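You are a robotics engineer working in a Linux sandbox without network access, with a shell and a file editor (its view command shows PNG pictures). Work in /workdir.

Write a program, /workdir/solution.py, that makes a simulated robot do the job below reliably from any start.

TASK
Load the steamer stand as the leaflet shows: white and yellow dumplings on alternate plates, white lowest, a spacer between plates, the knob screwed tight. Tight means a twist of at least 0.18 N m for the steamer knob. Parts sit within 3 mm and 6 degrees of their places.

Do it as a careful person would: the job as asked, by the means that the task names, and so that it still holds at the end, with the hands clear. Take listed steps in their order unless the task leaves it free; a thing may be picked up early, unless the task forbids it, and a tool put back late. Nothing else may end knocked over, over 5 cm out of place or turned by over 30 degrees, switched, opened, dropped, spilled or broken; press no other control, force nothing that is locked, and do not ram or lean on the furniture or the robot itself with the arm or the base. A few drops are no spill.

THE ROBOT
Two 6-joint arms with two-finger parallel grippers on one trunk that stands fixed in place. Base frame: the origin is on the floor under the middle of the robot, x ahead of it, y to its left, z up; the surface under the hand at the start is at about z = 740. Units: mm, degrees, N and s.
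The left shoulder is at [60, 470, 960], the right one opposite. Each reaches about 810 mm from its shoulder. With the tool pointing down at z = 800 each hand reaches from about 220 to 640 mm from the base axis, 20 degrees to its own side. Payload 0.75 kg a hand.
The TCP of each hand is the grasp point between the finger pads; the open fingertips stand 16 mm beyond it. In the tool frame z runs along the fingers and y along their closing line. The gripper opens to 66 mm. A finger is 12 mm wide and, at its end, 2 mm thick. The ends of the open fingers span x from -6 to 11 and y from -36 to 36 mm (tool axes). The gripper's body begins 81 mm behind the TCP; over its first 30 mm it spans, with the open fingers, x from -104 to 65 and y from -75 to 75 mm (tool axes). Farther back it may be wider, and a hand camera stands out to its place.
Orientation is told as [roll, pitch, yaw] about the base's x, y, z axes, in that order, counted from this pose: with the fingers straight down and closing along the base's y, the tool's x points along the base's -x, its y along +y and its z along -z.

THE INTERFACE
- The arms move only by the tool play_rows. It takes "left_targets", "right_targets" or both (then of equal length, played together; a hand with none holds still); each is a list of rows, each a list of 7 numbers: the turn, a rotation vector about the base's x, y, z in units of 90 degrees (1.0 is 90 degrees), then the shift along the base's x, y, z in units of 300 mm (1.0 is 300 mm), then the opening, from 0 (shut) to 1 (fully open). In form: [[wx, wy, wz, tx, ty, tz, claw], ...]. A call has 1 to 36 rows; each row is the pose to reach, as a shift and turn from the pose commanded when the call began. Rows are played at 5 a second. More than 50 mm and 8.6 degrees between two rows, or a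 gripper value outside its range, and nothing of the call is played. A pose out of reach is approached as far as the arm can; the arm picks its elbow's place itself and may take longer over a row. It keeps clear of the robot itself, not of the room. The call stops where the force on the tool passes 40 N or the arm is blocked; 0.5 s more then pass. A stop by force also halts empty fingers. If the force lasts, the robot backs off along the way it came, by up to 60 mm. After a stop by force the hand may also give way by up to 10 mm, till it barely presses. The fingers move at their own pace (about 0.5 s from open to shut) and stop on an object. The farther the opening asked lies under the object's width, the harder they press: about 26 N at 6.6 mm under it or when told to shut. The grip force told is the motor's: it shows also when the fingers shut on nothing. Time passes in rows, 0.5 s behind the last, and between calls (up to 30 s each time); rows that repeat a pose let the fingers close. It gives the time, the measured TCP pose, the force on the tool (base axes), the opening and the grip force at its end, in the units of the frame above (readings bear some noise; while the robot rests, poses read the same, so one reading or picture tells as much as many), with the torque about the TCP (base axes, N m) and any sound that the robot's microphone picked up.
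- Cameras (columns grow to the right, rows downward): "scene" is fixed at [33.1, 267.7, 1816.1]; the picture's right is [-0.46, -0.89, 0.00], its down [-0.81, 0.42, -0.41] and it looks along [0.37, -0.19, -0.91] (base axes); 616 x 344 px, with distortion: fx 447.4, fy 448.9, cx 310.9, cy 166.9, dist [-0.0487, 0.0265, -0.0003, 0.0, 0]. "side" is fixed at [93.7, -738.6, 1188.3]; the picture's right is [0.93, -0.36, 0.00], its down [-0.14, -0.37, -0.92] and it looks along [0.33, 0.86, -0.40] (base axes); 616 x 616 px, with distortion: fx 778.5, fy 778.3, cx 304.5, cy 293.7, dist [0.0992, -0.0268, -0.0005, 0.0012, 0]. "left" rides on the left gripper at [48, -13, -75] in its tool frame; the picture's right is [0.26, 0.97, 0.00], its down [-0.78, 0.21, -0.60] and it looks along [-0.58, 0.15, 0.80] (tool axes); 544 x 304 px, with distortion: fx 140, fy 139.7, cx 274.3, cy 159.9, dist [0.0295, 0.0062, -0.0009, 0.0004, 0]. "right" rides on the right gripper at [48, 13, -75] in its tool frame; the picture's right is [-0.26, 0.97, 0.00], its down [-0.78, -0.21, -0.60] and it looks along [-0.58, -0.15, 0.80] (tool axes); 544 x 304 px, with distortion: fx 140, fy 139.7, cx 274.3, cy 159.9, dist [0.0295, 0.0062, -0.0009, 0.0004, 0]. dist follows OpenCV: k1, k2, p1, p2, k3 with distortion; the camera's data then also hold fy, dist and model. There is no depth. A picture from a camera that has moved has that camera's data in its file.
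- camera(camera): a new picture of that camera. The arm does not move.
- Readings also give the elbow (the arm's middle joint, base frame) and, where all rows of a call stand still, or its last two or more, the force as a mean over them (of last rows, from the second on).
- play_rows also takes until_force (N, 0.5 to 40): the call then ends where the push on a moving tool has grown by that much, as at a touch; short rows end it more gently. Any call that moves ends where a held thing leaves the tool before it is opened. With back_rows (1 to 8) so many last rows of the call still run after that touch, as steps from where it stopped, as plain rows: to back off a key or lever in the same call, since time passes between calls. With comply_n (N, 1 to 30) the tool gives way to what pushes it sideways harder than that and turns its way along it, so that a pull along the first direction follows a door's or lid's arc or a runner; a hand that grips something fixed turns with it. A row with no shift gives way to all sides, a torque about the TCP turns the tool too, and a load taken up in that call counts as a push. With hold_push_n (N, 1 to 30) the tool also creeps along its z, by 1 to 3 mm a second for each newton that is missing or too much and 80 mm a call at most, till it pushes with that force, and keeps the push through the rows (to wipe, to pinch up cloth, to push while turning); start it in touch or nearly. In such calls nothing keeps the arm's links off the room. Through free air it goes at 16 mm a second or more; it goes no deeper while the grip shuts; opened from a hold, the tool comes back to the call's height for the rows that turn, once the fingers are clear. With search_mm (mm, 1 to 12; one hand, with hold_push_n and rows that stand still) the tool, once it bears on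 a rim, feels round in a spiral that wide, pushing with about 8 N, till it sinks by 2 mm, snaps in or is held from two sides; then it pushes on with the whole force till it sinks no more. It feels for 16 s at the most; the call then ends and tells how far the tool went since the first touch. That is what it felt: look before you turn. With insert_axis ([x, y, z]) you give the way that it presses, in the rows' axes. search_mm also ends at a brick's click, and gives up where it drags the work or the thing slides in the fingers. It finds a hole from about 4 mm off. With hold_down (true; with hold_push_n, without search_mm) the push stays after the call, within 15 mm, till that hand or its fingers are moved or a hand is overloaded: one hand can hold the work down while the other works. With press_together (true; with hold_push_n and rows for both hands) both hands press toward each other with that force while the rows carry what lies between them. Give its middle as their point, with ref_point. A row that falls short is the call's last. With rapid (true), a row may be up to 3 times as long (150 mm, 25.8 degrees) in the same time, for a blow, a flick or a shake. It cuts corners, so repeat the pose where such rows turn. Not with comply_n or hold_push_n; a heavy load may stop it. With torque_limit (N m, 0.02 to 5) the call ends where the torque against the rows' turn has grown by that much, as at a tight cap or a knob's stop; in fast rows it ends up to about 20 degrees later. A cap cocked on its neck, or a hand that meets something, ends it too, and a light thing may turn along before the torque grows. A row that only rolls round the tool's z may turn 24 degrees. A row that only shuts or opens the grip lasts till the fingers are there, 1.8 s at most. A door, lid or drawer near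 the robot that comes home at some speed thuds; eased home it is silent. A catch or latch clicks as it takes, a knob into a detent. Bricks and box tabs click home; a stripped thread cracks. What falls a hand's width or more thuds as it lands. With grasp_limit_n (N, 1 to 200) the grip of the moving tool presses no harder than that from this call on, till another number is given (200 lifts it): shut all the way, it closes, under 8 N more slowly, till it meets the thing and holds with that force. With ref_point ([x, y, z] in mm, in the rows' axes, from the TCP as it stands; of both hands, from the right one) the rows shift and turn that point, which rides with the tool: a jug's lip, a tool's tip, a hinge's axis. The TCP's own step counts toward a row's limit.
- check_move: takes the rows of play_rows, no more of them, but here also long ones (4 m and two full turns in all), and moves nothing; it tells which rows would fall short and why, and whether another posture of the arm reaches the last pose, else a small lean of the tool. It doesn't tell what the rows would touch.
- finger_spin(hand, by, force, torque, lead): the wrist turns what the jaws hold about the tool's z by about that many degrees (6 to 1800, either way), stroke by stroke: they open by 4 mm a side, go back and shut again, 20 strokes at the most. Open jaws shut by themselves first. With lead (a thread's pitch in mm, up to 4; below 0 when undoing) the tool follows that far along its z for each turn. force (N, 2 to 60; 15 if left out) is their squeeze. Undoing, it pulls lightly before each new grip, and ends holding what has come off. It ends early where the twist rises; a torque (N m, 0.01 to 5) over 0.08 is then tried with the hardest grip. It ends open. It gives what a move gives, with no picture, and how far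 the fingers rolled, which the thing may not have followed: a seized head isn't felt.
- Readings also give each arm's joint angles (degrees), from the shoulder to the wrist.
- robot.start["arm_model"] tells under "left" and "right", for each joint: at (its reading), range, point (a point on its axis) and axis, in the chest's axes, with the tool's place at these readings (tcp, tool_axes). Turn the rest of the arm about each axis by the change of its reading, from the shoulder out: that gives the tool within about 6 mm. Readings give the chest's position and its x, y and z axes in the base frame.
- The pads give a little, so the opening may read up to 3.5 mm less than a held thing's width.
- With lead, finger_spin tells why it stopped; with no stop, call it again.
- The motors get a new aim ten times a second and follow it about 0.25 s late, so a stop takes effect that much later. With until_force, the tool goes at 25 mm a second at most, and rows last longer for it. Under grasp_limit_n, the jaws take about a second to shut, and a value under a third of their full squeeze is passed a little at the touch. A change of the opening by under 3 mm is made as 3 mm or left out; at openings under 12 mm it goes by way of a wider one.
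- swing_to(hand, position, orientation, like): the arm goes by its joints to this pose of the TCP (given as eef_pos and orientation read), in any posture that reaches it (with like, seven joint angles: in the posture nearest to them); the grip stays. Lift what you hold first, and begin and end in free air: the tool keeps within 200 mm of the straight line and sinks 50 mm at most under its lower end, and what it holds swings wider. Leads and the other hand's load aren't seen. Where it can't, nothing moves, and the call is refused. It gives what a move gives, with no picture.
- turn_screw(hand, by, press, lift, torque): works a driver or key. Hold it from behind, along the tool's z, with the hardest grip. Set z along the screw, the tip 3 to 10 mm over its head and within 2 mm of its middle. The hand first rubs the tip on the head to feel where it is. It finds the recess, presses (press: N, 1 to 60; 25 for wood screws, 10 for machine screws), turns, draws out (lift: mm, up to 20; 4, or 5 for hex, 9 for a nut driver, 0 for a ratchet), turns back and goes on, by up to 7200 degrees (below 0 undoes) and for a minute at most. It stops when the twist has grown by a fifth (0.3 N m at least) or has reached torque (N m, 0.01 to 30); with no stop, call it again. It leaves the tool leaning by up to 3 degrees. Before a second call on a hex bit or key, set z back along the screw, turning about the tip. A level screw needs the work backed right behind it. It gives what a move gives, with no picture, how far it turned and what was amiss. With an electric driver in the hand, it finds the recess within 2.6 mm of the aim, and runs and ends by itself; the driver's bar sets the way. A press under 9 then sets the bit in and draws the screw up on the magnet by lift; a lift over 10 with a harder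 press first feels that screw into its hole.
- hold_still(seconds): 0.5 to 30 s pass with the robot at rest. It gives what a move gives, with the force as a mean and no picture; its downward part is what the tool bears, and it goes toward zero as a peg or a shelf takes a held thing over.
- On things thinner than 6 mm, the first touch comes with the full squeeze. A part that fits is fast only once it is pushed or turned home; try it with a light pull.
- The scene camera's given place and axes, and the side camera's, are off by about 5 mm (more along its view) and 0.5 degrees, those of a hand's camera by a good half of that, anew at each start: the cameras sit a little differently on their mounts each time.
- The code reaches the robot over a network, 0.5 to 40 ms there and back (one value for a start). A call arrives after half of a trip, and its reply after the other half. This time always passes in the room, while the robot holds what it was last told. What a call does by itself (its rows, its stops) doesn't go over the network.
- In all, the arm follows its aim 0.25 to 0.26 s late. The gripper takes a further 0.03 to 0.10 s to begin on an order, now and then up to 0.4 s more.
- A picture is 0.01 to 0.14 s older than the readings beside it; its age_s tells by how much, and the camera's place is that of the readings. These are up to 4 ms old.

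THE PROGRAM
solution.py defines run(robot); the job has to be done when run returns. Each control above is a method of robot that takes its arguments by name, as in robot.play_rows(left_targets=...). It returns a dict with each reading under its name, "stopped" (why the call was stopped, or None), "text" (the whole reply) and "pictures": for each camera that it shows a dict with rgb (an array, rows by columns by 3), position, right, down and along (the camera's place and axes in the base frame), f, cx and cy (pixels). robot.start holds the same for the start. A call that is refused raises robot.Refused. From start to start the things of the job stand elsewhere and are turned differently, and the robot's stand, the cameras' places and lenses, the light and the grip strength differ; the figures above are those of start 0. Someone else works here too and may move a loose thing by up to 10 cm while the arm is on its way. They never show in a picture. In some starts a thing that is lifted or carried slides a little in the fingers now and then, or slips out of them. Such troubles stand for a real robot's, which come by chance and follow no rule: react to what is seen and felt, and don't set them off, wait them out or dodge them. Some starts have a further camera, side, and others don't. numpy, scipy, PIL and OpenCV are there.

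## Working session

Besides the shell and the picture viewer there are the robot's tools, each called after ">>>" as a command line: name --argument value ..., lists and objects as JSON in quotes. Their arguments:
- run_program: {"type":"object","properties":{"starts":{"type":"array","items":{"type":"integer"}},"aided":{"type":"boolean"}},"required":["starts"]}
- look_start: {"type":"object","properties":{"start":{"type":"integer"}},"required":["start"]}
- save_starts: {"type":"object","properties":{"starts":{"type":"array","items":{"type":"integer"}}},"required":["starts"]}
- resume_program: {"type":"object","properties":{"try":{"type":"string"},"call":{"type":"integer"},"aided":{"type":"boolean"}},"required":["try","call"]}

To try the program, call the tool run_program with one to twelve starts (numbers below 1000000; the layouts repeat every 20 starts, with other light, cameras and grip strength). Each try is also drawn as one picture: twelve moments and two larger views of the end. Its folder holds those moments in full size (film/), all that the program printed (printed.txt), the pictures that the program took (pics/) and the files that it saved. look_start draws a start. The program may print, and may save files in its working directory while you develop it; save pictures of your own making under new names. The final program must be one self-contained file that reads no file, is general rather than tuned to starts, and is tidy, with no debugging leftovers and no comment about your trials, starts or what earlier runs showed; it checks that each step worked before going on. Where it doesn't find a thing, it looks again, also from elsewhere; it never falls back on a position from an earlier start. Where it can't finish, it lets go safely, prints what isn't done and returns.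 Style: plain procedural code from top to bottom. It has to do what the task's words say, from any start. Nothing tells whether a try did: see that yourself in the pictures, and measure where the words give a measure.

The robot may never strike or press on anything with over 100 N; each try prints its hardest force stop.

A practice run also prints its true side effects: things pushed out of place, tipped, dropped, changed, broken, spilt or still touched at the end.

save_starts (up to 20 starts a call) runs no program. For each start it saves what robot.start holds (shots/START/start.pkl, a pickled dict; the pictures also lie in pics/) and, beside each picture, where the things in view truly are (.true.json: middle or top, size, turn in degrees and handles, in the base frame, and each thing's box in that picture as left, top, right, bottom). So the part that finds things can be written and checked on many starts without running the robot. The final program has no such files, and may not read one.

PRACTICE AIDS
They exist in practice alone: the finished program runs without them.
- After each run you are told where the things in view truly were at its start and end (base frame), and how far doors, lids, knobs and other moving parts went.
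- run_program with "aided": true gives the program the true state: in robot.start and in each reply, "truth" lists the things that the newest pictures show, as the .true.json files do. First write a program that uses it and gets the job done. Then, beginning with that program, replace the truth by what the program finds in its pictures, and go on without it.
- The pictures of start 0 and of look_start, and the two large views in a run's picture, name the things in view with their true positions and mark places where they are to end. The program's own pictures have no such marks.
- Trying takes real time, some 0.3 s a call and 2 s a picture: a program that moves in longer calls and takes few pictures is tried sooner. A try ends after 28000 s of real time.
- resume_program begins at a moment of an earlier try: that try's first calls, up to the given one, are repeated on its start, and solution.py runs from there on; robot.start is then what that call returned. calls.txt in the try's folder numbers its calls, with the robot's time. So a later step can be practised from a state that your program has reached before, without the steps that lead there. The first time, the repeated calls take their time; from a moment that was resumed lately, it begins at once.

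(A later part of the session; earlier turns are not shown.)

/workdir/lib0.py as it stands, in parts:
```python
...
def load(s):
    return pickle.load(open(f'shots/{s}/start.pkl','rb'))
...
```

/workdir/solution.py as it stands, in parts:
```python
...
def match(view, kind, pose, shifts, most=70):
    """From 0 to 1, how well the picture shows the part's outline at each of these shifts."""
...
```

```bash
cd /workdir && cat dev/o11.py; sed -n 150,316p src/p3_find.py
```

```text
"""top-plate dumplings over the knob stage"""
import sys; exec(open('/workdir/dev/off.py').read())
import copy, io, contextlib,re
for run in sys.argv[1:]:
    L,V=logviews(run)
    tr=open(f'/workdir/runs/{run}/trace.txt').read()
    c0=[int(x) for x in re.findall(r'== take knob (\d+)',tr)][-1]
    print(run); rows=[]
    for v in V:
        if v['call']<c0-1: continue
        full=v['st']['full']; STATE['parts']=copy.deepcopy(full['parts'])
        top=deck()
        if length((v['pose'][:3,3]-middle(top))[:2])>70: continue
        ds=[p for p in lying_on(top) if p['kind'] in SOFT]
        out=np.full((3,2),np.nan)
        with contextlib.redirect_stdout(io.StringIO()):
            if not locate(top,[v]): continue
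            for p in ds:
                f=best_fit([uncovered(v,p)],p['kind'],[p['pose']],5)
                loc=apply(np.linalg.inv(top['pose']),f['pose'][:3,3]); k=length(well_centres()-loc).argmin()
                if shown(v,p)>.6 and f['score']>.7: out[k]=((loc-well_centres()[k])@about(2,120*k))[:2]
        rows.append((v['call'],v['joints'][5],top['pose'][:2,3],bearing(top['pose'][:3,0]),out))
    pickle.dump(rows,open(f'/tmp/o11_{run}.pkl','wb'))
    for c,j,p,y,o in rows: print(' ',c,'%4d'%j,(p-rows[0][2]).round(1),'%.1f'%(y-rows[0][3]),' '.join('(%.1f,%.1f)'%tuple(x) if x[0]==x[0] else '-' for x in o))
    sights = np.array([view["pose"][:3, 3] for view in views]) - middle(part)
    chosen = []
    for view in [views[k] for k in np.argsort(-unit(sights)[:, 2] ** 2 / length(sights))]:
        if len(chosen) < most and shown(view, part) > 0.6 and shown(uncovered(view, part), part) > 0.5:
            chosen.append(uncovered(view, part))
    return chosen


def known(*kinds):
    return [part for part in STATE["parts"] if part["kind"] in kinds]


def loose(*kinds):
    return [part for part in known(*kinds) if not part["placed"]]


def forget(part):
    STATE["parts"] = [other for other in STATE["parts"] if other is not part]


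def placed(*kinds):
    return sorted((part for part in known(*kinds) if part["placed"]), key=lambda part: part["pose"][2, 3])


def deck():
    """The topmost plate on the stand, or the stand while it is bare."""
    return (known("stand") + placed("plate"))[-1]


def lying_on(flat):
    """The parts that rest on a plate or on the stand's foot."""
    return [part for part in STATE["parts"] if part is not flat and -3 < (middle(part) - middle(flat))[2] < 35
            and length((middle(part) - middle(flat))[:2]) < RADIUS[flat["kind"]]]


def floor_under(spot):
    """The height of what lies under a spot: the table, the tray, the stand's foot, a plate or a well."""
    floors = [TABLE + TRAY_FLOOR * (inside(STATE["tray"], [spot])[0] > 8)]
    for flat in known(*FLAT):
        local = apply(np.linalg.inv(flat["pose"]), spot)
        if length(local[:2]) < RADIUS[flat["kind"]] and local[2] > -4:
            sunk = length((well_centres() - local)[:, :2]).min() < 10
            height = PROFILE["stand"][1][1] if flat["kind"] == "stand" else WELL_FLOOR if sunk else PLATE_FLAT
            floors.append(flat["pose"][2, 3] + height)
    return max(floors)


def shift_stand(pose, turning):
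    """Take it that the stand's top now has this pose. All on the stand went along, and these parts turned too."""
    top = deck()
    before, after = [frame(p[:3, 3] * [1, 1, 0], about(2, bearing(p[:3, 0]))) for p in (top["pose"], pose)]
    for part in STATE["parts"]:
        if any(part is other for other in [top, *turning]):
            part["pose"] = after @ np.linalg.inv(before) @ part["pose"]
        elif part["placed"] or part["kind"] == "stand":
            part["pose"] = shifted(part["pose"], (after - before)[:3, 3])


def next_seat(kind, yaws):
    """Where the next part of this kind comes to rest on the rod."""
    level = FIRST_SEAT + PITCH * len(placed(kind))
    height = {"plate": level, "spacer": level + PLATE_TOP, "knob": KNOB_SEAT}[kind]
    return frame(np.r_[deck()["pose"][:2, 3], TABLE + height], about(2, yaws))


def well_seats(well):
    return frame(apply(deck()["pose"], well + WELL_FLOOR * UP), about(2, YAWS))


def in_well(part, well, tolerance):
    return length((part["pose"] - well_seats(well)[0])[:3, 3]) < tolerance and lean(part["pose"]) < 20


def overlap(part, other):
    """Whether two parts would take up the same room."""
    small, large = sorted((part, other), key=lambda one: RADIUS[one["kind"]])
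    if large["kind"] in FLAT and small["kind"] not in FLAT:
        sunk = middle(small)[2] < middle(large)[2] - 2.5
        return length((middle(small) - middle(large))[:2]) < (RADIUS[large["kind"]] - 8 if sunk else 15)
    return length(middle(part) - middle(other)) < 0.65 * (RADIUS[part["kind"]] + RADIUS[other["kind"]])


def find(views, kind, strayed=False):
    """Add missing parts of this kind, as far as two or more views agree on them.

    A part that has strayed is also sought on top of the others.
    """
    covers = [part for part in STATE["parts"] if not (strayed and part["kind"] in FLAT)]
    floors = [TABLE, TABLE + 14, deck()["pose"][2, 3] + 9] if strayed else [TABLE]
    candidates = [part for view in views for floor in floors for part in detect(masked(view, covers), kind, floor)]
    tried, fits = [], []
    for part in sorted(candidates, key=lambda part: -part["score"]):
        if any(length(middle(part) - middle(other)) < 5 for other in tried + fits):
            continue
        tried.append(part)
        chosen = best_views(views, part, 4)
        if len(chosen) > 1:
            axes = ways_to_rest(kind, bearing(part["pose"][:3, 0]))[:1 if kind in SOFT else None]
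            spots = footing(part) + np.outer([0, -6, 6] if strayed else [0], part["sight"] / part["sight"][2])
            poses = [pose for spot in spots for pose in resting(kind, spot, axes)]
            fits.append(best_fit(chosen, kind, poses, 8, strayed))
            if strayed:
                fits[-1]["score"] += 0.002 * min(inside(STATE["table"], [middle(part)])[0], 0)
    fits.sort(key=lambda part: -part["score"])
    print("  find", kind, ' '.join('(%d,%d,%d)%.2f%s'%(*middle(p),p['score'],('L%d' % lean(p['pose']))*int(lean(p['pose'])>3)) for p in fits[:missing(kind)+2]))  # DEBUG
    for k, part in enumerate(fits):
        possible = footing(part)[2] > TABLE - 6 and not any(overlap(part, other) for other in STATE["parts"])
        # In glare the floor of a well passes for a white dumpling, though best for one that is impossibly low.
        outdone = kind == "white" and any(apart(part["pose"], better["pose"]) < 20 for better in fits[:k])
        if missing(kind) and part["score"] > 0.45 and possible and not outdone:
            STATE["parts"].append({"kind": kind, "pose": settled(part), "placed": False, "doubtful": "table" in STATE})


def settled(part):
    """The pose of a part, made upright if it nearly is, and no lower than the table lets it be."""
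    if lean(part["pose"]) < 20:
        yaw = bearing(part["pose"][:3, 0])
        part = dict(part, pose=frame(middle(part) - MIDDLE[part["kind"]] * UP, about(2, yaw)))
    return shifted(part["pose"], max(TABLE - 1 - footing(part)[2], 0) * UP)


def missing(kind):
    return COUNT[kind] - len(known(kind))


def locate(part, views):
    """Measure a resting part anew; all that is on the stand moves with its top plate."""
    kind, before = part["kind"], part["pose"]
    yaws = [0, -5, 5, -10, 10, -15, 15, -20, 20] if kind == "plate" else [0]
    views = [uncovered(view, part) for view in views]
    found = best_fit(views, kind, before @ frame([0, 0, 0], about(2, yaws)), 8)
    if kind not in FLAT + SOFT and (lean(before) > 20 or found["score"] < 0.7):
        found = best_fit(views, kind, [before, *resting(kind, footing(part), ways_to_rest(kind))], 9)
    print("  locate", len(LOG) - 1, views[0]["hand"], kind, found["pose"][:3, 3], (found["pose"] - before)[:2, 3], "yaw %.1f score %.2f share %.2f" % (bearing(found["pose"][:3, 0]), found["score"], found["share"]), ("lean %d" % lean(found["pose"])) * int(lean(found["pose"]) > 3))  # DEBUG
    faint = found["score"] + 0.3 * found["share"] < 0.53 or kind in FLAT and found["share"] < 0.45
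    if faint or kind in SOFT and not right_colour(views[0], found):
        return False
    if kind == "spacer" and found["pose"][:3, 2] @ before[:3, 2] < -0.5:
        found["pose"] = found["pose"] @ frame(2 * MIDDLE[kind] * UP, about(0, 180))
    if kind != "plate":
        # A round part shows no turn about its own axis.
        found["pose"][:3, :3] = found["pose"][:3, :3] @ about(2, bearing(before[:3, 0] @ found["pose"][:3, :3]))
    if part is deck():
        shift_stand(found["pose"], lying_on(deck()))
    part["pose"] = shifted(found["pose"], (footing(part) - footing(found)) * UP)
    return True


def confirm(part, views):
    """Make sure that a part is where it should be; if not, it has to be sought."""
    if not locate(part, views):
        if part is not deck():
            forget(part)
        raise RuntimeError(f"the {NAME[part['kind']]} is not where it should be")


def watch_stand(before):
    """Make sure that the resting hand still sees the stand where it did in this earlier view."""
    top = deck()
    rim = project(before, ring(middle(top), RADIUS[top["kind"]], 16)[:, 0])
    left, up, width, height = cv2.boundingRect(np.clip(rim, 0, None).astype(np.int32))
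    then, now = [view["grey"] - cv2.GaussianBlur(view["grey"], (0, 0), 2.0)
                 for view in (before, look(before["hand"]))]
    near = np.pad(now, 12)[up:up + height + 24, left:left + width + 24]
    agreement = cv2.matchTemplate(near, then[up:up + height, left:left + width], cv2.TM_CCOEFF_NORMED)
    print("  watch %d %.2f %.2f" % (len(LOG) - 1, agreement[11:14, 11:14].max(), agreement.max()))  # DEBUG
    require(agreement[11:14, 11:14].max() >= max(agreement.max(), 0.25), "the stand has been moved")
```

```bash
cd /workdir && cp solution.py /tmp/keep_solution.py && cat dev/off.py | head -30; cat > dev/o14.py <<'E'
"""measured minus true place of seated dumplings, relative to their plate"""
import sys,re,pickle,glob,os,numpy as np
np.set_printoptions(suppress=True,precision=2,linewidth=200)
rows=[]
for pre in sys.argv[1:]:
  for d in sorted(glob.glob(f'/workdir/runs/{pre}*')):
    L=pickle.load(open(d+'/log.pkl','rb')); lines=open(d+'/trace.txt').read().split('\n')
    plate={}
    for n,l in enumerate(lines):
        m=re.match(r'  locate (\d+) (\w+) (plate|white|yellow) \[([^\]]*)\] \[[^\]]*\] yaw (\S+)',l)
        if not m: continue
        c=int(m[1]); p=np.array(m[4].split(),float)
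        if m[3]=='plate': plate[c]=(p,float(m[5])); continue
        if c not in plate: continue
        kind='re' if 'recheck' in lines[n+1] else 'set' if 'off by' in lines[n+1] else None
        T=L[c][2].get('truth')
        if not kind or not T: continue
        if isinstance(T,dict): T=T.get('things',T)
        P=[t for t in T if t['name']=='steamer plate' and np.linalg.norm(np.subtract(t['centre'],plate[c][0]+[0,0,14]))<9]
        D=[t for t in T if 'dumpling' in t['name'] and np.linalg.norm(np.subtract(t['centre'],p+[0,0,15]))<9]
        if not P or not D: continue
        # offsets from the well
        def off(dp,pp,yaw):
            a=np.radians(yaw+120*np.arange(3)); W=43*np.c_[np.cos(a),np.sin(a)]
            e=(np.subtract(dp,pp))[:2]-W; k=np.linalg.norm(e,axis=1).argmin(); return e[k],W[k]/43
        et,u=off(D[0]['centre'],P[0]['centre'],P[0]['yaw']+90)
        em=min((off(p,plate[c][0],plate[c][1]+o)[0] for o in (0,30,60,90)),key=np.linalg.norm)
        v=np.array([-u[1],u[0]])
        rows.append((kind=='re',m[3]=='white',*(em-et),(em-et)@u,(em-et)@v,em@u,em@v,et@u,et@v))
A=np.array(rows)
for re_ in (0,1):
  for w in (0,1):
    B=A[(A[:,0]==re_)&(A[:,1]==w)][:,2:]; print('recheck' if re_ else 'set','white' if w else 'yellow',len(B),'err xy,rt | meas rt | true rt',B.mean(0),B.std(0))
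E
python dev/o14.py 044 047 043 042; cmp solution.py /tmp/keep_solution.py
```

```text
"""offline helpers: load the sources, replay recorded pictures"""
import pickle, glob, numpy as np, cv2, types, json
np.set_printoptions(suppress=True,precision=2,linewidth=200)
for f in sorted(glob.glob('/workdir/src/p*.py')): exec(compile(open(f).read(),f,'exec'))
LOG=[]
def fake_init():
    STATE.clear()
    for h in HANDS: STATE[h]={'mounts':[],'holds':None,'errors':np.zeros(18)}
    STATE['parts']=[]; STATE['sightings']=[]; STATE['marks']=[]
def fake_look(r,cam):
    for h in HANDS:
        STATE[h]['joints']=inverse(h,frame(r[h+'_eef_pos'],Rotation.from_euler('xyz',r[h+'_orientation'],degrees=True).as_matrix()@about(1,180)))
        STATE[h]['width']=r[h+'_grip_width']
    STATE["robot"]=types.SimpleNamespace(camera=lambda camera:r,Refused=KeyError)
    v=look(cam); v['raw']=r['pictures'][cam]['rgb']; return v
def overlay(v,items,centre=None,half=40,size=400,gamma=.8):
    if centre is None: centre=outline(*items[0],v)[1].mean(0)
    Z=size/2/half; M=np.array([[1/Z,0,centre[0]-half],[0,1/Z,centre[1]-half]])
    im=cv2.warpAffine(v['raw'],M,(size,size),flags=cv2.INTER_CUBIC|cv2.WARP_INVERSE_MAP); im=(255*(im/255.)**gamma).astype(np.uint8)
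    fr=cv2.warpAffine(v['free'],M,(size,size),flags=cv2.INTER_LINEAR|cv2.WARP_INVERSE_MAP)
    im[fr<.5,2]=np.minimum(im[fr<.5,2].astype(int)+45,255)
    for k,p in items:
        for u in (outline(k,p,v)[1]-centre+half)*Z:
            if abs(u).max()<5000: cv2.circle(im,(int(round(u[0])),int(round(u[1]))),1,(255,0,0),-1)
    return im
def sheet(ims,n,name='v/a.png'):
    ims=list(ims)
    while len(ims)%n: ims.append(ims[0]*0)
    cv2.imwrite('/workdir/'+name,np.vstack([np.hstack(ims[i:i+n]) for i in range(0,len(ims),n)])[...,::-1])
def logviews(run,cams=('left','right')):
set yellow 48 err xy,rt | meas rt | true rt [ 0.17 -0.11  0.12  0.05  0.52 -0.04  0.4  -0.09] [0.48 0.5  0.41 0.58 0.8  0.62 0.84 0.85]
set white 103 err xy,rt | meas rt | true rt [ 0.02 -0.25  0.01  0.12  0.38  0.07  0.36 -0.05] [0.51 0.46 0.5  0.51 0.76 0.85 0.94 1.02]
recheck yellow 16 err xy,rt | meas rt | true rt [-0.06  0.01  0.15 -0.19  0.53 -0.1   0.37  0.09] [0.5  0.45 0.5  0.38 0.68 0.64 0.72 0.81]
recheck white 24 err xy,rt | meas rt | true rt [-0.11 -0.06  0.11 -0.02  0.25 -0.1   0.15 -0.08] [0.44 0.5  0.47 0.47 0.56 0.67 0.68 0.9 ]
```

>>> run_program --starts '[136,138,139,140,141,143,146,149,150,151,153,197]'

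```text
start 136: the program ran to its end; ended at 1319 s after 895 calls; force stops 0; side effects: none; picture: runs/049_start136/film.png
truly, at the start (base frame, mm): steamer stand middle [419.0, 24.0, 826.0], turned -93.0 degrees; steamer plate middle [266.0, 225.0, 754.0], turned -90.0 degrees; white dumpling middle [309.0, -120.0, 759.0], turned 23.0 degrees; white dumpling middle [307.0, -180.0, 759.0], turned 49.0 degrees; white dumpling middle [303.0, -236.0, 759.0], turned -53.0 degrees; brass spacer middle [265.0, 65.0, 750.0], turned 23.0 degrees; steamer plate middle [454.0, 226.0, 754.0], turned -71.0 degrees; yellow dumpling middle [422.0, -124.0, 759.0], turned 1.0 degrees; yellow dumpling middle [420.0, -181.0, 759.0], turned -159.0 degrees; yellow dumpling middle [419.0, -240.0, 759.0], turned 121.0 degrees; brass spacer middle [316.0, 69.0, 750.0], turned -115.0 degrees; steamer plate middle [266.0, 405.0, 754.0], turned -40.0 degrees; white dumpling middle [366.0, -123.0, 759.0], turned -124.0 degrees; white dumpling middle [363.0, -179.0, 759.0], turned 11.0 degrees; white dumpling middle [360.0, -236.0, 759.0], turned 50.0 degrees; brass spacer middle [222.0, -9.0, 750.0], turned -61.0 degrees
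truly, at the end (base frame, mm): steamer stand middle [377.0, 42.0, 826.0], turned -93.0 degrees; steamer plate middle [377.0, 41.0, 805.0], turned -5.0 degrees; white dumpling middle [341.0, 66.0, 768.0], turned 112.0 degrees; white dumpling middle [416.0, 60.0, 852.0], turned -72.0 degrees; white dumpling middle [373.0, 0.0, 852.0], turned 18.0 degrees; brass spacer middle [377.0, 41.0, 830.0], turned -1.0 degrees; steamer plate middle [377.0, 42.0, 763.0], turned -64.0 degrees; yellow dumpling middle [411.0, 17.0, 810.0], turned -23.0 degrees; yellow dumpling middle [338.0, 24.0, 810.0], turned -111.0 degrees; yellow dumpling middle [412.0, 18.0, 894.0], turned -101.0 degrees; brass spacer middle [377.0, 42.0, 788.0], turned -85.0 degrees; steamer plate middle [377.0, 42.0, 847.0], turned 55.0 degrees; white dumpling middle [417.0, 62.0, 768.0], turned -155.0 degrees; white dumpling middle [374.0, -1.0, 768.0], turned 60.0 degrees; white dumpling middle [341.0, 67.0, 852.0], turned 139.0 degrees; brass spacer middle [377.0, 42.0, 872.0], turned -144.0 degrees
The steamer is loaded and its knob is tight.

start 138: the program ran to its end; ended at 1270 s after 870 calls; force stops 0; side effects: none; picture: runs/049_start138/film.png
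truly, at the start (base frame, mm): steamer stand middle [484.0, -33.0, 826.0], turned -100.0 degrees; steamer plate middle [316.0, 175.0, 754.0], turned -90.0 degrees; white dumpling middle [392.0, -216.0, 759.0], turned 32.0 degrees; white dumpling middle [399.0, -276.0, 759.0], turned 58.0 degrees; white dumpling middle [404.0, -332.0, 759.0], turned -44.0 degrees; brass spacer middle [250.0, 35.0, 750.0], turned 132.0 degrees; steamer plate middle [503.0, 172.0, 754.0], turned -64.0 degrees; yellow dumpling middle [504.0, -203.0, 759.0], turned 10.0 degrees; yellow dumpling middle [511.0, -259.0, 759.0], turned -150.0 degrees; yellow dumpling middle [518.0, -318.0, 759.0], turned 130.0 degrees; brass spacer middle [356.0, -40.0, 750.0], turned -46.0 degrees; steamer plate middle [316.0, 355.0, 754.0], turned -40.0 degrees; white dumpling middle [448.0, -210.0, 759.0], turned -115.0 degrees; white dumpling middle [454.0, -266.0, 759.0], turned 20.0 degrees; white dumpling middle [460.0, -323.0, 759.0], turned 59.0 degrees; brass spacer middle [326.0, -87.0, 750.0], turned -146.0 degrees
truly, at the end (base frame, mm): steamer stand middle [429.0, -84.0, 826.0], turned -95.0 degrees; steamer plate middle [429.0, -84.0, 847.0], turned -28.0 degrees; white dumpling middle [450.0, -45.0, 768.0], turned 44.0 degrees; white dumpling middle [387.0, -85.0, 768.0], turned 107.0 degrees; white dumpling middle [386.0, -84.0, 852.0], turned 25.0 degrees; brass spacer middle [429.0, -84.0, 872.0], turned 121.0 degrees; steamer plate middle [429.0, -84.0, 889.0], turned -88.0 degrees; yellow dumpling middle [473.0, -82.0, 810.0], turned 20.0 degrees; yellow dumpling middle [410.0, -122.0, 810.0], turned -122.0 degrees; yellow dumpling middle [406.0, -47.0, 894.0], turned -173.0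 degrees; brass spacer middle [429.0, -83.0, 788.0], turned -21.0 degrees; steamer plate middle [429.0, -84.0, 763.0], turned -148.0 degrees; white dumpling middle [452.0, -120.0, 768.0], turned -129.0 degrees; white dumpling middle [449.0, -46.0, 852.0], turned -52.0 degrees; white dumpling middle [452.0, -122.0, 852.0], turned 83.0 degrees; brass spacer middle [429.0, -84.0, 830.0], turned 180.0 degrees
Mishap: the plate slipped out of the fingers.
The steamer is loaded and its knob is tight.

start 139: the program ran to its end; ended at 1352 s after 913 calls; force stops 0; side effects: none; picture: runs/049_start139/film.png
truly, at the start (base frame, mm): steamer stand middle [514.0, 46.0, 826.0], turned -102.0 degrees; steamer plate middle [360.0, 263.0, 754.0], turned -92.0 degrees; white dumpling middle [371.0, -128.0, 759.0], turned 4.0 degrees; white dumpling middle [349.0, -184.0, 759.0], turned 30.0 degrees; white dumpling middle [328.0, -237.0, 759.0], turned -72.0 degrees; brass spacer middle [381.0, 66.0, 750.0], turned -129.0 degrees; steamer plate middle [547.0, 265.0, 754.0], turned -70.0 degrees; yellow dumpling middle [476.0, -168.0, 759.0], turned -18.0 degrees; yellow dumpling middle [456.0, -222.0, 759.0], turned -177.0 degrees; yellow dumpling middle [436.0, -277.0, 759.0], turned 102.0 degrees; brass spacer middle [384.0, 112.0, 750.0], turned -93.0 degrees; steamer plate middle [353.0, 468.0, 754.0], turned -40.0 degrees; white dumpling middle [423.0, -149.0, 759.0], turned -142.0 degrees; white dumpling middle [403.0, -201.0, 759.0], turned -8.0 degrees; white dumpling middle [382.0, -255.0, 759.0], turned 32.0 degrees; brass spacer middle [390.0, -32.0, 750.0], turned -83.0 degrees
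truly, at the end (base frame, mm): steamer stand middle [332.0, 13.0, 826.0], turned -101.0 degrees; steamer plate middle [332.0, 12.0, 763.0], turned -58.0 degrees; white dumpling middle [368.0, 35.0, 768.0], turned -47.0 degrees; white dumpling middle [368.0, 35.0, 852.0], turned 100.0 degrees; white dumpling middle [295.0, 33.0, 852.0], turned 30.0 degrees; brass spacer middle [332.0, 12.0, 788.0], turned -129.0 degrees; steamer plate middle [332.0, 12.0, 805.0], turned -119.0 degrees; yellow dumpling middle [331.0, 56.0, 810.0], turned -9.0 degrees; yellow dumpling middle [370.0, -9.0, 810.0], turned 169.0 degrees; yellow dumpling middle [368.0, -7.0, 894.0], turned 32.0 degrees; brass spacer middle [332.0, 12.0, 872.0], turned -73.0 degrees; steamer plate middle [332.0, 12.0, 847.0], turned -180.0 degrees; white dumpling middle [334.0, -31.0, 768.0], turned -121.0 degrees; white dumpling middle [295.0, 33.0, 768.0], turned 16.0 degrees; white dumpling middle [331.0, -31.0, 852.0], turned -9.0 degrees; brass spacer middle [332.0, 12.0, 830.0], turned -74.0 degrees
Mishap: the hand does not get where it should.
Mishap: the plate sits too badly in the fingers.
The steamer is loaded and its knob is tight.

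start 140: the program ran to its end; ended at 1181 s after 761 calls; force stops 0; side effects: none; picture: runs/049_start140/film.png
truly, at the start (base frame, mm): steamer stand middle [384.0, 64.0, 826.0], turned -95.0 degrees; steamer plate middle [266.0, 275.0, 754.0], turned -90.0 degrees; white dumpling middle [351.0, -130.0, 759.0], turned 5.0 degrees; white dumpling middle [330.0, -186.0, 759.0], turned 31.0 degrees; white dumpling middle [308.0, -239.0, 759.0], turned -72.0 degrees; brass spacer middle [286.0, 122.0, 750.0], turned -115.0 degrees; steamer plate middle [457.0, 266.0, 754.0], turned -60.0 degrees; yellow dumpling middle [457.0, -170.0, 759.0], turned -18.0 degrees; yellow dumpling middle [437.0, -223.0, 759.0], turned -177.0 degrees; yellow dumpling middle [417.0, -279.0, 759.0], turned 103.0 degrees; brass spacer middle [272.0, 78.0, 750.0], turned -75.0 degrees; steamer plate middle [258.0, 474.0, 754.0], turned -40.0 degrees; white dumpling middle [404.0, -151.0, 759.0], turned -142.0 degrees; white dumpling middle [383.0, -203.0, 759.0], turned -8.0 degrees; white dumpling middle [363.0, -257.0, 759.0], turned 32.0 degrees; brass spacer middle [308.0, -52.0, 750.0], turned -90.0 degrees
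truly, at the end (base frame, mm): steamer stand middle [388.0, 55.0, 826.0], turned -95.0 degrees; steamer plate middle [388.0, 54.0, 805.0], turned 177.0 degrees; white dumpling middle [391.0, 99.0, 768.0], turned -26.0 degrees; white dumpling middle [350.0, 35.0, 768.0], turned -9.0 degrees; white dumpling middle [423.0, 33.0, 852.0], turned -152.0 degrees; brass spacer middle [388.0, 54.0, 788.0], turned -95.0 degrees; steamer plate middle [388.0, 55.0, 763.0], turned -122.0 degrees; yellow dumpling middle [426.0, 74.0, 810.0], turned -41.0 degrees; yellow dumpling middle [385.0, 12.0, 810.0], turned -117.0 degrees; yellow dumpling middle [352.0, 76.0, 894.0], turned -168.0 degrees; brass spacer middle [388.0, 54.0, 830.0], turned -88.0 degrees; steamer plate middle [388.0, 54.0, 847.0], turned 117.0 degrees; white dumpling middle [425.0, 32.0, 768.0], turned -162.0 degrees; white dumpling middle [390.0, 98.0, 852.0], turned -59.0 degrees; white dumpling middle [349.0, 35.0, 852.0], turned -18.0 degrees; brass spacer middle [388.0, 54.0, 872.0], turned -133.0 degrees
Mishap: the yellow dumpling is not where it should be.
The steamer is loaded and its knob is tight.

start 141: the program ran to its end; ended at 1394 s after 926 calls; force stops 0; side effects: none; picture: runs/049_start141/film.png
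truly, at the start (base frame, mm): steamer stand middle [471.0, 15.0, 826.0], turned -74.0 degrees; steamer plate middle [308.0, 213.0, 754.0], turned -86.0 degrees; white dumpling middle [326.0, -209.0, 759.0], turned 31.0 degrees; white dumpling middle [332.0, -268.0, 759.0], turned 57.0 degrees; white dumpling middle [337.0, -325.0, 759.0], turned -45.0 degrees; brass spacer middle [324.0, -8.0, 750.0], turned -126.0 degrees; steamer plate middle [508.0, 229.0, 754.0], turned -71.0 degrees; yellow dumpling middle [438.0, -196.0, 759.0], turned 9.0 degrees; yellow dumpling middle [445.0, -253.0, 759.0], turned -150.0 degrees; yellow dumpling middle [452.0, -311.0, 759.0], turned 129.0 degrees; brass spacer middle [278.0, 60.0, 750.0], turned -67.0 degrees; steamer plate middle [316.0, 405.0, 754.0], turned -40.0 degrees; white dumpling middle [382.0, -203.0, 759.0], turned -115.0 degrees; white dumpling middle [388.0, -259.0, 759.0], turned 19.0 degrees; white dumpling middle [394.0, -316.0, 759.0], turned 59.0 degrees; brass spacer middle [269.0, 20.0, 750.0], turned -89.0 degrees
truly, at the end (base frame, mm): steamer stand middle [417.0, -71.0, 826.0], turned -72.0 degrees; steamer plate middle [417.0, -71.0, 847.0], turned -30.0 degrees; white dumpling middle [374.0, -72.0, 768.0], turned 79.0 degrees; white dumpling middle [439.0, -33.0, 852.0], turned -28.0 degrees; white dumpling middle [375.0, -71.0, 852.0], turned 43.0 degrees; brass spacer middle [417.0, -71.0, 788.0], turned -101.0 degrees; steamer plate middle [417.0, -71.0, 763.0], turned -148.0 degrees; yellow dumpling middle [394.0, -34.0, 810.0], turned 17.0 degrees; yellow dumpling middle [396.0, -108.0, 810.0], turned -122.0 degrees; yellow dumpling middle [394.0, -34.0, 894.0], turned -155.0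 degrees; brass spacer middle [417.0, -71.0, 872.0], turned -93.0 degrees; steamer plate middle [417.0, -71.0, 889.0], turned 152.0 degrees; white dumpling middle [440.0, -107.0, 768.0], turned -138.0 degrees; white dumpling middle [437.0, -32.0, 768.0], turned 43.0 degrees; white dumpling middle [438.0, -108.0, 852.0], turned -30.0 degrees; brass spacer middle [417.0, -71.0, 830.0], turned -101.0 degrees
Mishap: the spacer is not where it should be.
The steamer is loaded and its knob is tight.

start 143: the program ran to its end; ended at 1222 s after 822 calls; force stops 0; side effects: none; picture: runs/049_start143/film.png
truly, at the start (base frame, mm): steamer stand middle [459.0, 15.0, 826.0], turned -108.0 degrees; steamer plate middle [298.0, 212.0, 754.0], turned -95.0 degrees; white dumpling middle [381.0, -208.0, 759.0], turned 30.0 degrees; white dumpling middle [386.0, -268.0, 759.0], turned 56.0 degrees; white dumpling middle [390.0, -325.0, 759.0], turned -46.0 degrees; brass spacer middle [267.0, 94.0, 750.0], turned -78.0 degrees; steamer plate middle [498.0, 225.0, 754.0], turned -65.0 degrees; yellow dumpling middle [494.0, -199.0, 759.0], turned 8.0 degrees; yellow dumpling middle [499.0, -255.0, 759.0], turned -152.0 degrees; yellow dumpling middle [505.0, -314.0, 759.0], turned 128.0 degrees; brass spacer middle [305.0, 35.0, 750.0], turned -87.0 degrees; steamer plate middle [308.0, 422.0, 754.0], turned -37.0 degrees; white dumpling middle [438.0, -204.0, 759.0], turned -117.0 degrees; white dumpling middle [442.0, -260.0, 759.0], turned 18.0 degrees; white dumpling middle [446.0, -318.0, 759.0], turned 57.0 degrees; brass spacer middle [262.0, 25.0, 750.0], turned -99.0 degrees
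truly, at the end (base frame, mm): steamer stand middle [416.0, -71.0, 826.0], turned -109.0 degrees; steamer plate middle [416.0, -71.0, 889.0], turned -11.0 degrees; white dumpling middle [385.0, -44.0, 768.0], turned 70.0 degrees; white dumpling middle [456.0, -57.0, 852.0], turned 125.0 degrees; white dumpling middle [409.0, -112.0, 852.0], turned -128.0 degrees; brass spacer middle [416.0, -71.0, 872.0], turned -101.0 degrees; steamer plate middle [416.0, -71.0, 805.0], turned -130.0 degrees; yellow dumpling middle [423.0, -30.0, 810.0], turned -99.0 degrees; yellow dumpling middle [375.0, -86.0, 810.0], turned -131.0 degrees; yellow dumpling middle [449.0, -99.0, 894.0], turned 177.0 degrees; brass spacer middle [416.0, -72.0, 788.0], turned -46.0 degrees; steamer plate middle [416.0, -71.0, 847.0], turned 169.0 degrees; white dumpling middle [457.0, -56.0, 768.0], turned -106.0 degrees; white dumpling middle [409.0, -113.0, 768.0], turned -13.0 degrees; white dumpling middle [383.0, -43.0, 852.0], turned 116.0 degrees; brass spacer middle [416.0, -71.0, 830.0], turned -122.0 degrees
The steamer is loaded and its knob is tight.

start 146: the program ran to its end; ended at 1628 s after 1075 calls; force stops 0; side effects: none; picture: runs/049_start146/film.png
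truly, at the start (base frame, mm): steamer stand middle [546.0, -39.0, 826.0], turned -70.0 degrees; steamer plate middle [416.0, 175.0, 754.0], turned -90.0 degrees; white dumpling middle [446.0, -287.0, 759.0], turned 51.0 degrees; white dumpling middle [472.0, -341.0, 759.0], turned 77.0 degrees; white dumpling middle [495.0, -393.0, 759.0], turned -25.0 degrees; brass spacer middle [333.0, 16.0, 750.0], turned -99.0 degrees; steamer plate middle [598.0, 175.0, 754.0], turned -65.0 degrees; yellow dumpling middle [548.0, -238.0, 759.0], turned 29.0 degrees; yellow dumpling middle [572.0, -289.0, 759.0], turned -131.0 degrees; yellow dumpling middle [599.0, -341.0, 759.0], turned 149.0 degrees; brass spacer middle [431.0, -49.0, 750.0], turned -63.0 degrees; steamer plate middle [411.0, 383.0, 754.0], turned -44.0 degrees; white dumpling middle [497.0, -263.0, 759.0], turned -96.0 degrees; white dumpling middle [521.0, -314.0, 759.0], turned 39.0 degrees; white dumpling middle [546.0, -366.0, 759.0], turned 78.0 degrees; brass spacer middle [396.0, 35.0, 750.0], turned -111.0 degrees
truly, at the end (base frame, mm): steamer stand middle [442.0, -105.0, 826.0], turned -71.0 degrees; steamer plate middle [442.0, -104.0, 805.0], turned -140.0 degrees; white dumpling middle [417.0, -73.0, 768.0], turned 109.0 degrees; white dumpling middle [415.0, -72.0, 852.0], turned 113.0 degrees; white dumpling middle [427.0, -144.0, 852.0], turned -1.0 degrees; brass spacer middle [443.0, -104.0, 830.0], turned -121.0 degrees; steamer plate middle [442.0, -104.0, 847.0], turned -80.0 degrees; yellow dumpling middle [458.0, -63.0, 810.0], turned 7.0 degrees; yellow dumpling middle [400.0, -111.0, 810.0], turned -104.0 degrees; yellow dumpling middle [471.0, -138.0, 894.0], turned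 176.0 degrees; brass spacer middle [442.0, -104.0, 872.0], turned -16.0 degrees; steamer plate middle [442.0, -105.0, 763.0], turned 160.0 degrees; white dumpling middle [485.0, -97.0, 768.0], turned -72.0 degrees; white dumpling middle [428.0, -145.0, 768.0], turned 68.0 degrees; white dumpling middle [485.0, -97.0, 852.0], turned -124.0 degrees; brass spacer middle [442.0, -105.0, 788.0], turned -155.0 degrees
Mishap: the plate slipped out of the fingers.
Mishap: the plate slipped out of the fingers.
Mishap: the hand does not get where it should.
Mishap: the white dumpling slipped out of the fingers.
The steamer is loaded and its knob is tight.

start 149: the program ran to its end; ended at 1226 s after 801 calls; force stops 0; side effects: none; picture: runs/049_start149/film.png
truly, at the start (base frame, mm): steamer stand middle [419.0, -40.0, 826.0], turned -98.0 degrees; steamer plate middle [308.0, 171.0, 754.0], turned -93.0 degrees; white dumpling middle [363.0, -259.0, 759.0], turned 14.0 degrees; white dumpling middle [352.0, -317.0, 759.0], turned 40.0 degrees; white dumpling middle [340.0, -373.0, 759.0], turned -62.0 degrees; brass spacer middle [245.0, 16.0, 750.0], turned -65.0 degrees; steamer plate middle [498.0, 175.0, 754.0], turned -65.0 degrees; yellow dumpling middle [475.0, -279.0, 759.0], turned -8.0 degrees; yellow dumpling middle [464.0, -335.0, 759.0], turned -167.0 degrees; yellow dumpling middle [454.0, -393.0, 759.0], turned 112.0 degrees; brass spacer middle [311.0, -23.0, 750.0], turned -105.0 degrees; steamer plate middle [316.0, 355.0, 754.0], turned -37.0 degrees; white dumpling middle [419.0, -270.0, 759.0], turned -132.0 degrees; white dumpling middle [408.0, -325.0, 759.0], turned 2.0 degrees; white dumpling middle [397.0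, -381.0, 759.0], turned 42.0 degrees; brass spacer middle [340.0, -149.0, 750.0], turned 95.0 degrees
truly, at the end (base frame, mm): steamer stand middle [438.0, -98.0, 826.0], turned -93.0 degrees; steamer plate middle [438.0, -98.0, 805.0], turned -16.0 degrees; white dumpling middle [408.0, -66.0, 768.0], turned 75.0 degrees; white dumpling middle [479.0, -88.0, 852.0], turned 130.0 degrees; white dumpling middle [408.0, -67.0, 852.0], turned 28.0 degrees; brass spacer middle [438.0, -97.0, 872.0], turned -93.0 degrees; steamer plate middle [438.0, -97.0, 889.0], turned -137.0 degrees; yellow dumpling middle [449.0, -56.0, 810.0], turned 12.0 degrees; yellow dumpling middle [397.0, -108.0, 810.0], turned -128.0 degrees; yellow dumpling middle [467.0, -129.0, 894.0], turned -178.0 degrees; brass spacer middle [438.0, -98.0, 830.0], turned -133.0 degrees; steamer plate middle [438.0, -97.0, 763.0], turned 164.0 degrees; white dumpling middle [479.0, -87.0, 768.0], turned -112.0 degrees; white dumpling middle [427.0, -138.0, 768.0], turned -18.0 degrees; white dumpling middle [425.0, -138.0, 852.0], turned -18.0 degrees; brass spacer middle [438.0, -97.0, 788.0], turned 136.0 degrees
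Mishap: no hand gets at the knob.
Mishap: no hand gets at the knob.
The steamer is loaded and its knob is tight.

start 150: the program ran to its end; ended at 1221 s after 816 calls; force stops 0; side effects: none; picture: runs/049_start150/film.png
truly, at the start (base frame, mm): steamer stand middle [572.0, 56.0, 826.0], turned -89.0 degrees; steamer plate middle [416.0, 275.0, 754.0], turned -90.0 degrees; white dumpling middle [498.0, -120.0, 759.0], turned 15.0 degrees; white dumpling middle [487.0, -179.0, 759.0], turned 41.0 degrees; white dumpling middle [475.0, -234.0, 759.0], turned -62.0 degrees; brass spacer middle [339.0, 162.0, 750.0], turned -101.0 degrees; steamer plate middle [605.0, 241.0, 754.0], turned -66.0 degrees; yellow dumpling middle [609.0, -140.0, 759.0], turned -7.0 degrees; yellow dumpling middle [599.0, -196.0, 759.0], turned -167.0 degrees; yellow dumpling middle [589.0, -254.0, 759.0], turned 113.0 degrees; brass spacer middle [441.0, 122.0, 750.0], turned -91.0 degrees; steamer plate middle [413.0, 476.0, 754.0], turned -38.0 degrees; white dumpling middle [553.0, -131.0, 759.0], turned -132.0 degrees; white dumpling middle [542.0, -186.0, 759.0], turned 2.0 degrees; white dumpling middle [532.0, -242.0, 759.0], turned 42.0 degrees; brass spacer middle [368.0, 96.0, 750.0], turned -101.0 degrees
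truly, at the end (base frame, mm): steamer stand middle [378.0, -46.0, 826.0], turned -96.0 degrees; steamer plate middle [378.0, -46.0, 763.0], turned 173.0 degrees; white dumpling middle [417.0, -31.0, 768.0], turned 54.0 degrees; white dumpling middle [344.0, -21.0, 768.0], turned 70.0 degrees; white dumpling middle [372.0, -90.0, 768.0], turned -23.0 degrees; brass spacer middle [378.0, -46.0, 872.0], turned -50.0 degrees; steamer plate middle [378.0, -46.0, 847.0], turned -65.0 degrees; yellow dumpling middle [412.0, -72.0, 810.0], turned 43.0 degrees; yellow dumpling middle [384.0, -6.0, 810.0], turned -176.0 degrees; yellow dumpling middle [339.0, -64.0, 810.0], turned 122.0 degrees; brass spacer middle [378.0, -46.0, 830.0], turned -134.0 degrees; steamer plate middle [378.0, -47.0, 805.0], turned -127.0 degrees; white dumpling middle [416.0, -28.0, 852.0], turned -114.0 degrees; white dumpling middle [343.0, -22.0, 852.0], turned 21.0 degrees; white dumpling middle [374.0, -89.0, 852.0], turned 70.0 degrees; brass spacer middle [378.0, -46.0, 788.0], turned -153.0 degrees
Mishap: the stand is not where it should be.
The steamer is loaded and its knob is tight.

start 151: the program ran to its end; ended at 1299 s after 844 calls; force stops 0; side effects: none; picture: runs/049_start151/film.png
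truly, at the start (base frame, mm): steamer stand middle [503.0, -145.0, 826.0], turned -86.0 degrees; steamer plate middle [366.0, 75.0, 754.0], turned -90.0 degrees; white dumpling middle [343.0, -408.0, 759.0], turned 48.0 degrees; white dumpling middle [366.0, -463.0, 759.0], turned 74.0 degrees; white dumpling middle [387.0, -516.0, 759.0], turned -28.0 degrees; brass spacer middle [301.0, -42.0, 750.0], turned -150.0 degrees; steamer plate middle [593.0, 59.0, 754.0], turned -82.0 degrees; yellow dumpling middle [447.0, -364.0, 759.0], turned 26.0 degrees; yellow dumpling middle [469.0, -416.0, 759.0], turned -134.0 degrees; yellow dumpling middle [493.0, -470.0, 759.0], turned 146.0 degrees; brass spacer middle [428.0, -34.0, 750.0], turned -73.0 degrees; steamer plate middle [362.0, 267.0, 754.0], turned -40.0 degrees; white dumpling middle [395.0, -386.0, 759.0], turned -99.0 degrees; white dumpling middle [416.0, -439.0, 759.0], turned 36.0 degrees; white dumpling middle [438.0, -492.0, 759.0], turned 75.0 degrees; brass spacer middle [330.0, -170.0, 750.0], turned -3.0 degrees
truly, at the end (base frame, mm): steamer stand middle [441.0, -105.0, 826.0], turned -90.0 degrees; steamer plate middle [441.0, -105.0, 763.0], turned -136.0 degrees; white dumpling middle [471.0, -136.0, 768.0], turned -11.0 degrees; white dumpling middle [454.0, -64.0, 852.0], turned 13.0 degrees; white dumpling middle [399.0, -113.0, 852.0], turned 72.0 degrees; brass spacer middle [441.0, -105.0, 830.0], turned -156.0 degrees; steamer plate middle [441.0, -105.0, 889.0], turned -77.0 degrees; yellow dumpling middle [412.0, -74.0, 810.0], turned 97.0 degrees; yellow dumpling middle [484.0, -95.0, 894.0], turned -53.0 degrees; yellow dumpling middle [430.0, -145.0, 894.0], turned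 -155.0 degrees; brass spacer middle [441.0, -105.0, 872.0], turned -81.0 degrees; steamer plate middle [441.0, -105.0, 847.0], turned -138.0 degrees; white dumpling middle [453.0, -65.0, 768.0], turned -38.0 degrees; white dumpling middle [400.0, -115.0, 768.0], turned 118.0 degrees; white dumpling middle [468.0, -137.0, 852.0], turned -6.0 degrees; brass spacer middle [441.0, -105.0, 788.0], turned -33.0 degrees
Mishap: the spacer is not where it should be.
The steamer is loaded and its knob is tight.

start 153: the program ran to its end; ended at 1212 s after 829 calls; force stops 0; side effects: none; picture: runs/049_start153/film.png
truly, at the start (base frame, mm): steamer stand middle [530.0, -54.0, 826.0], turned 43.0 degrees; steamer plate middle [407.0, 166.0, 754.0], turned -84.0 degrees; white dumpling middle [430.0, -237.0, 759.0], turned 13.0 degrees; white dumpling middle [418.0, -296.0, 759.0], turned 39.0 degrees; white dumpling middle [405.0, -351.0, 759.0], turned -63.0 degrees; brass spacer middle [341.0, 41.0, 750.0], turned -58.0 degrees; steamer plate middle [622.0, 159.0, 754.0], turned -65.0 degrees; yellow dumpling middle [541.0, -260.0, 759.0], turned -9.0 degrees; yellow dumpling middle [530.0, -316.0, 759.0], turned -168.0 degrees; yellow dumpling middle [518.0, -374.0, 759.0], turned 111.0 degrees; brass spacer middle [408.0, -14.0, 750.0], turned -70.0 degrees; steamer plate middle [405.0, 355.0, 754.0], turned -40.0 degrees; white dumpling middle [486.0, -250.0, 759.0], turned -133.0 degrees; white dumpling middle [474.0, -305.0, 759.0], turned 1.0 degrees; white dumpling middle [461.0, -361.0, 759.0], turned 41.0 degrees; brass spacer middle [338.0, -53.0, 750.0], turned -92.0 degrees
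truly, at the end (base frame, mm): steamer stand middle [439.0, -97.0, 826.0], turned 42.0 degrees; steamer plate middle [440.0, -98.0, 805.0], turned -77.0 degrees; white dumpling middle [452.0, -56.0, 768.0], turned 30.0 degrees; white dumpling middle [397.0, -105.0, 768.0], turned 80.0 degrees; white dumpling middle [397.0, -105.0, 852.0], turned -4.0 degrees; brass spacer middle [440.0, -98.0, 872.0], turned -93.0 degrees; steamer plate middle [440.0, -98.0, 889.0], turned -78.0 degrees; yellow dumpling middle [483.0, -87.0, 810.0], turned 30.0 degrees; yellow dumpling middle [411.0, -66.0, 810.0], turned -129.0 degrees; yellow dumpling middle [411.0, -64.0, 894.0], turned 163.0 degrees; brass spacer middle [440.0, -98.0, 830.0], turned -94.0 degrees; steamer plate middle [439.0, -97.0, 763.0], turned -137.0 degrees; white dumpling middle [468.0, -128.0, 768.0], turned -136.0 degrees; white dumpling middle [452.0, -57.0, 852.0], turned -51.0 degrees; white dumpling middle [467.0, -129.0, 852.0], turned -33.0 degrees; brass spacer middle [439.0, -98.0, 788.0], turned -65.0 degrees
The steamer is loaded and its knob is tight.

start 197: the program ran to its end; ended at 1242 s after 853 calls; force stops 0; side effects: none; picture: runs/049_start197/film.png
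truly, at the start (base frame, mm): steamer stand middle [566.0, -9.0, 826.0], turned -89.0 degrees; steamer plate middle [416.0, 175.0, 754.0], turned -90.0 degrees; white dumpling middle [478.0, -149.0, 759.0], turned 27.0 degrees; white dumpling middle [480.0, -209.0, 759.0], turned 53.0 degrees; white dumpling middle [481.0, -265.0, 759.0], turned -49.0 degrees; brass spacer middle [462.0, -64.0, 750.0], turned -65.0 degrees; steamer plate middle [594.0, 171.0, 754.0], turned -70.0 degrees; yellow dumpling middle [591.0, -145.0, 759.0], turned 5.0 degrees; yellow dumpling middle [593.0, -201.0, 759.0], turned -155.0 degrees; yellow dumpling middle [596.0, -260.0, 759.0], turned 125.0 degrees; brass spacer middle [359.0, 19.0, 750.0], turned -61.0 degrees; steamer plate middle [416.0, 355.0, 754.0], turned -40.0 degrees; white dumpling middle [535.0, -148.0, 759.0], turned -119.0 degrees; white dumpling middle [536.0, -204.0, 759.0], turned 15.0 degrees; white dumpling middle [538.0, -261.0, 759.0], turned 55.0 degrees; brass spacer middle [452.0, 25.0, 750.0], turned -125.0 degrees
truly, at the end (base frame, mm): steamer stand middle [394.0, -45.0, 826.0], turned -92.0 degrees; steamer plate middle [394.0, -45.0, 763.0], turned -130.0 degrees; white dumpling middle [401.0, -1.0, 768.0], turned 33.0 degrees; white dumpling middle [353.0, -58.0, 768.0], turned 81.0 degrees; white dumpling middle [425.0, -73.0, 852.0], turned -18.0 degrees; brass spacer middle [394.0, -45.0, 788.0], turned -134.0 degrees; steamer plate middle [394.0, -45.0, 889.0], turned -71.0 degrees; yellow dumpling middle [434.0, -31.0, 810.0], turned 63.0 degrees; yellow dumpling middle [361.0, -17.0, 810.0], turned -136.0 degrees; yellow dumpling middle [361.0, -16.0, 894.0], turned 163.0 degrees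; brass spacer middle [394.0, -45.0, 830.0], turned -12.0 degrees; steamer plate middle [394.0, -45.0, 805.0], turned 169.0 degrees; white dumpling middle [426.0, -72.0, 768.0], turned -102.0 degrees; white dumpling middle [401.0, -2.0, 852.0], turned 45.0 degrees; white dumpling middle [353.0, -59.0, 852.0], turned 83.0 degrees; brass spacer middle [394.0, -45.0, 872.0], turned -117.0 degrees
The steamer is loaded and its knob is tight.
```

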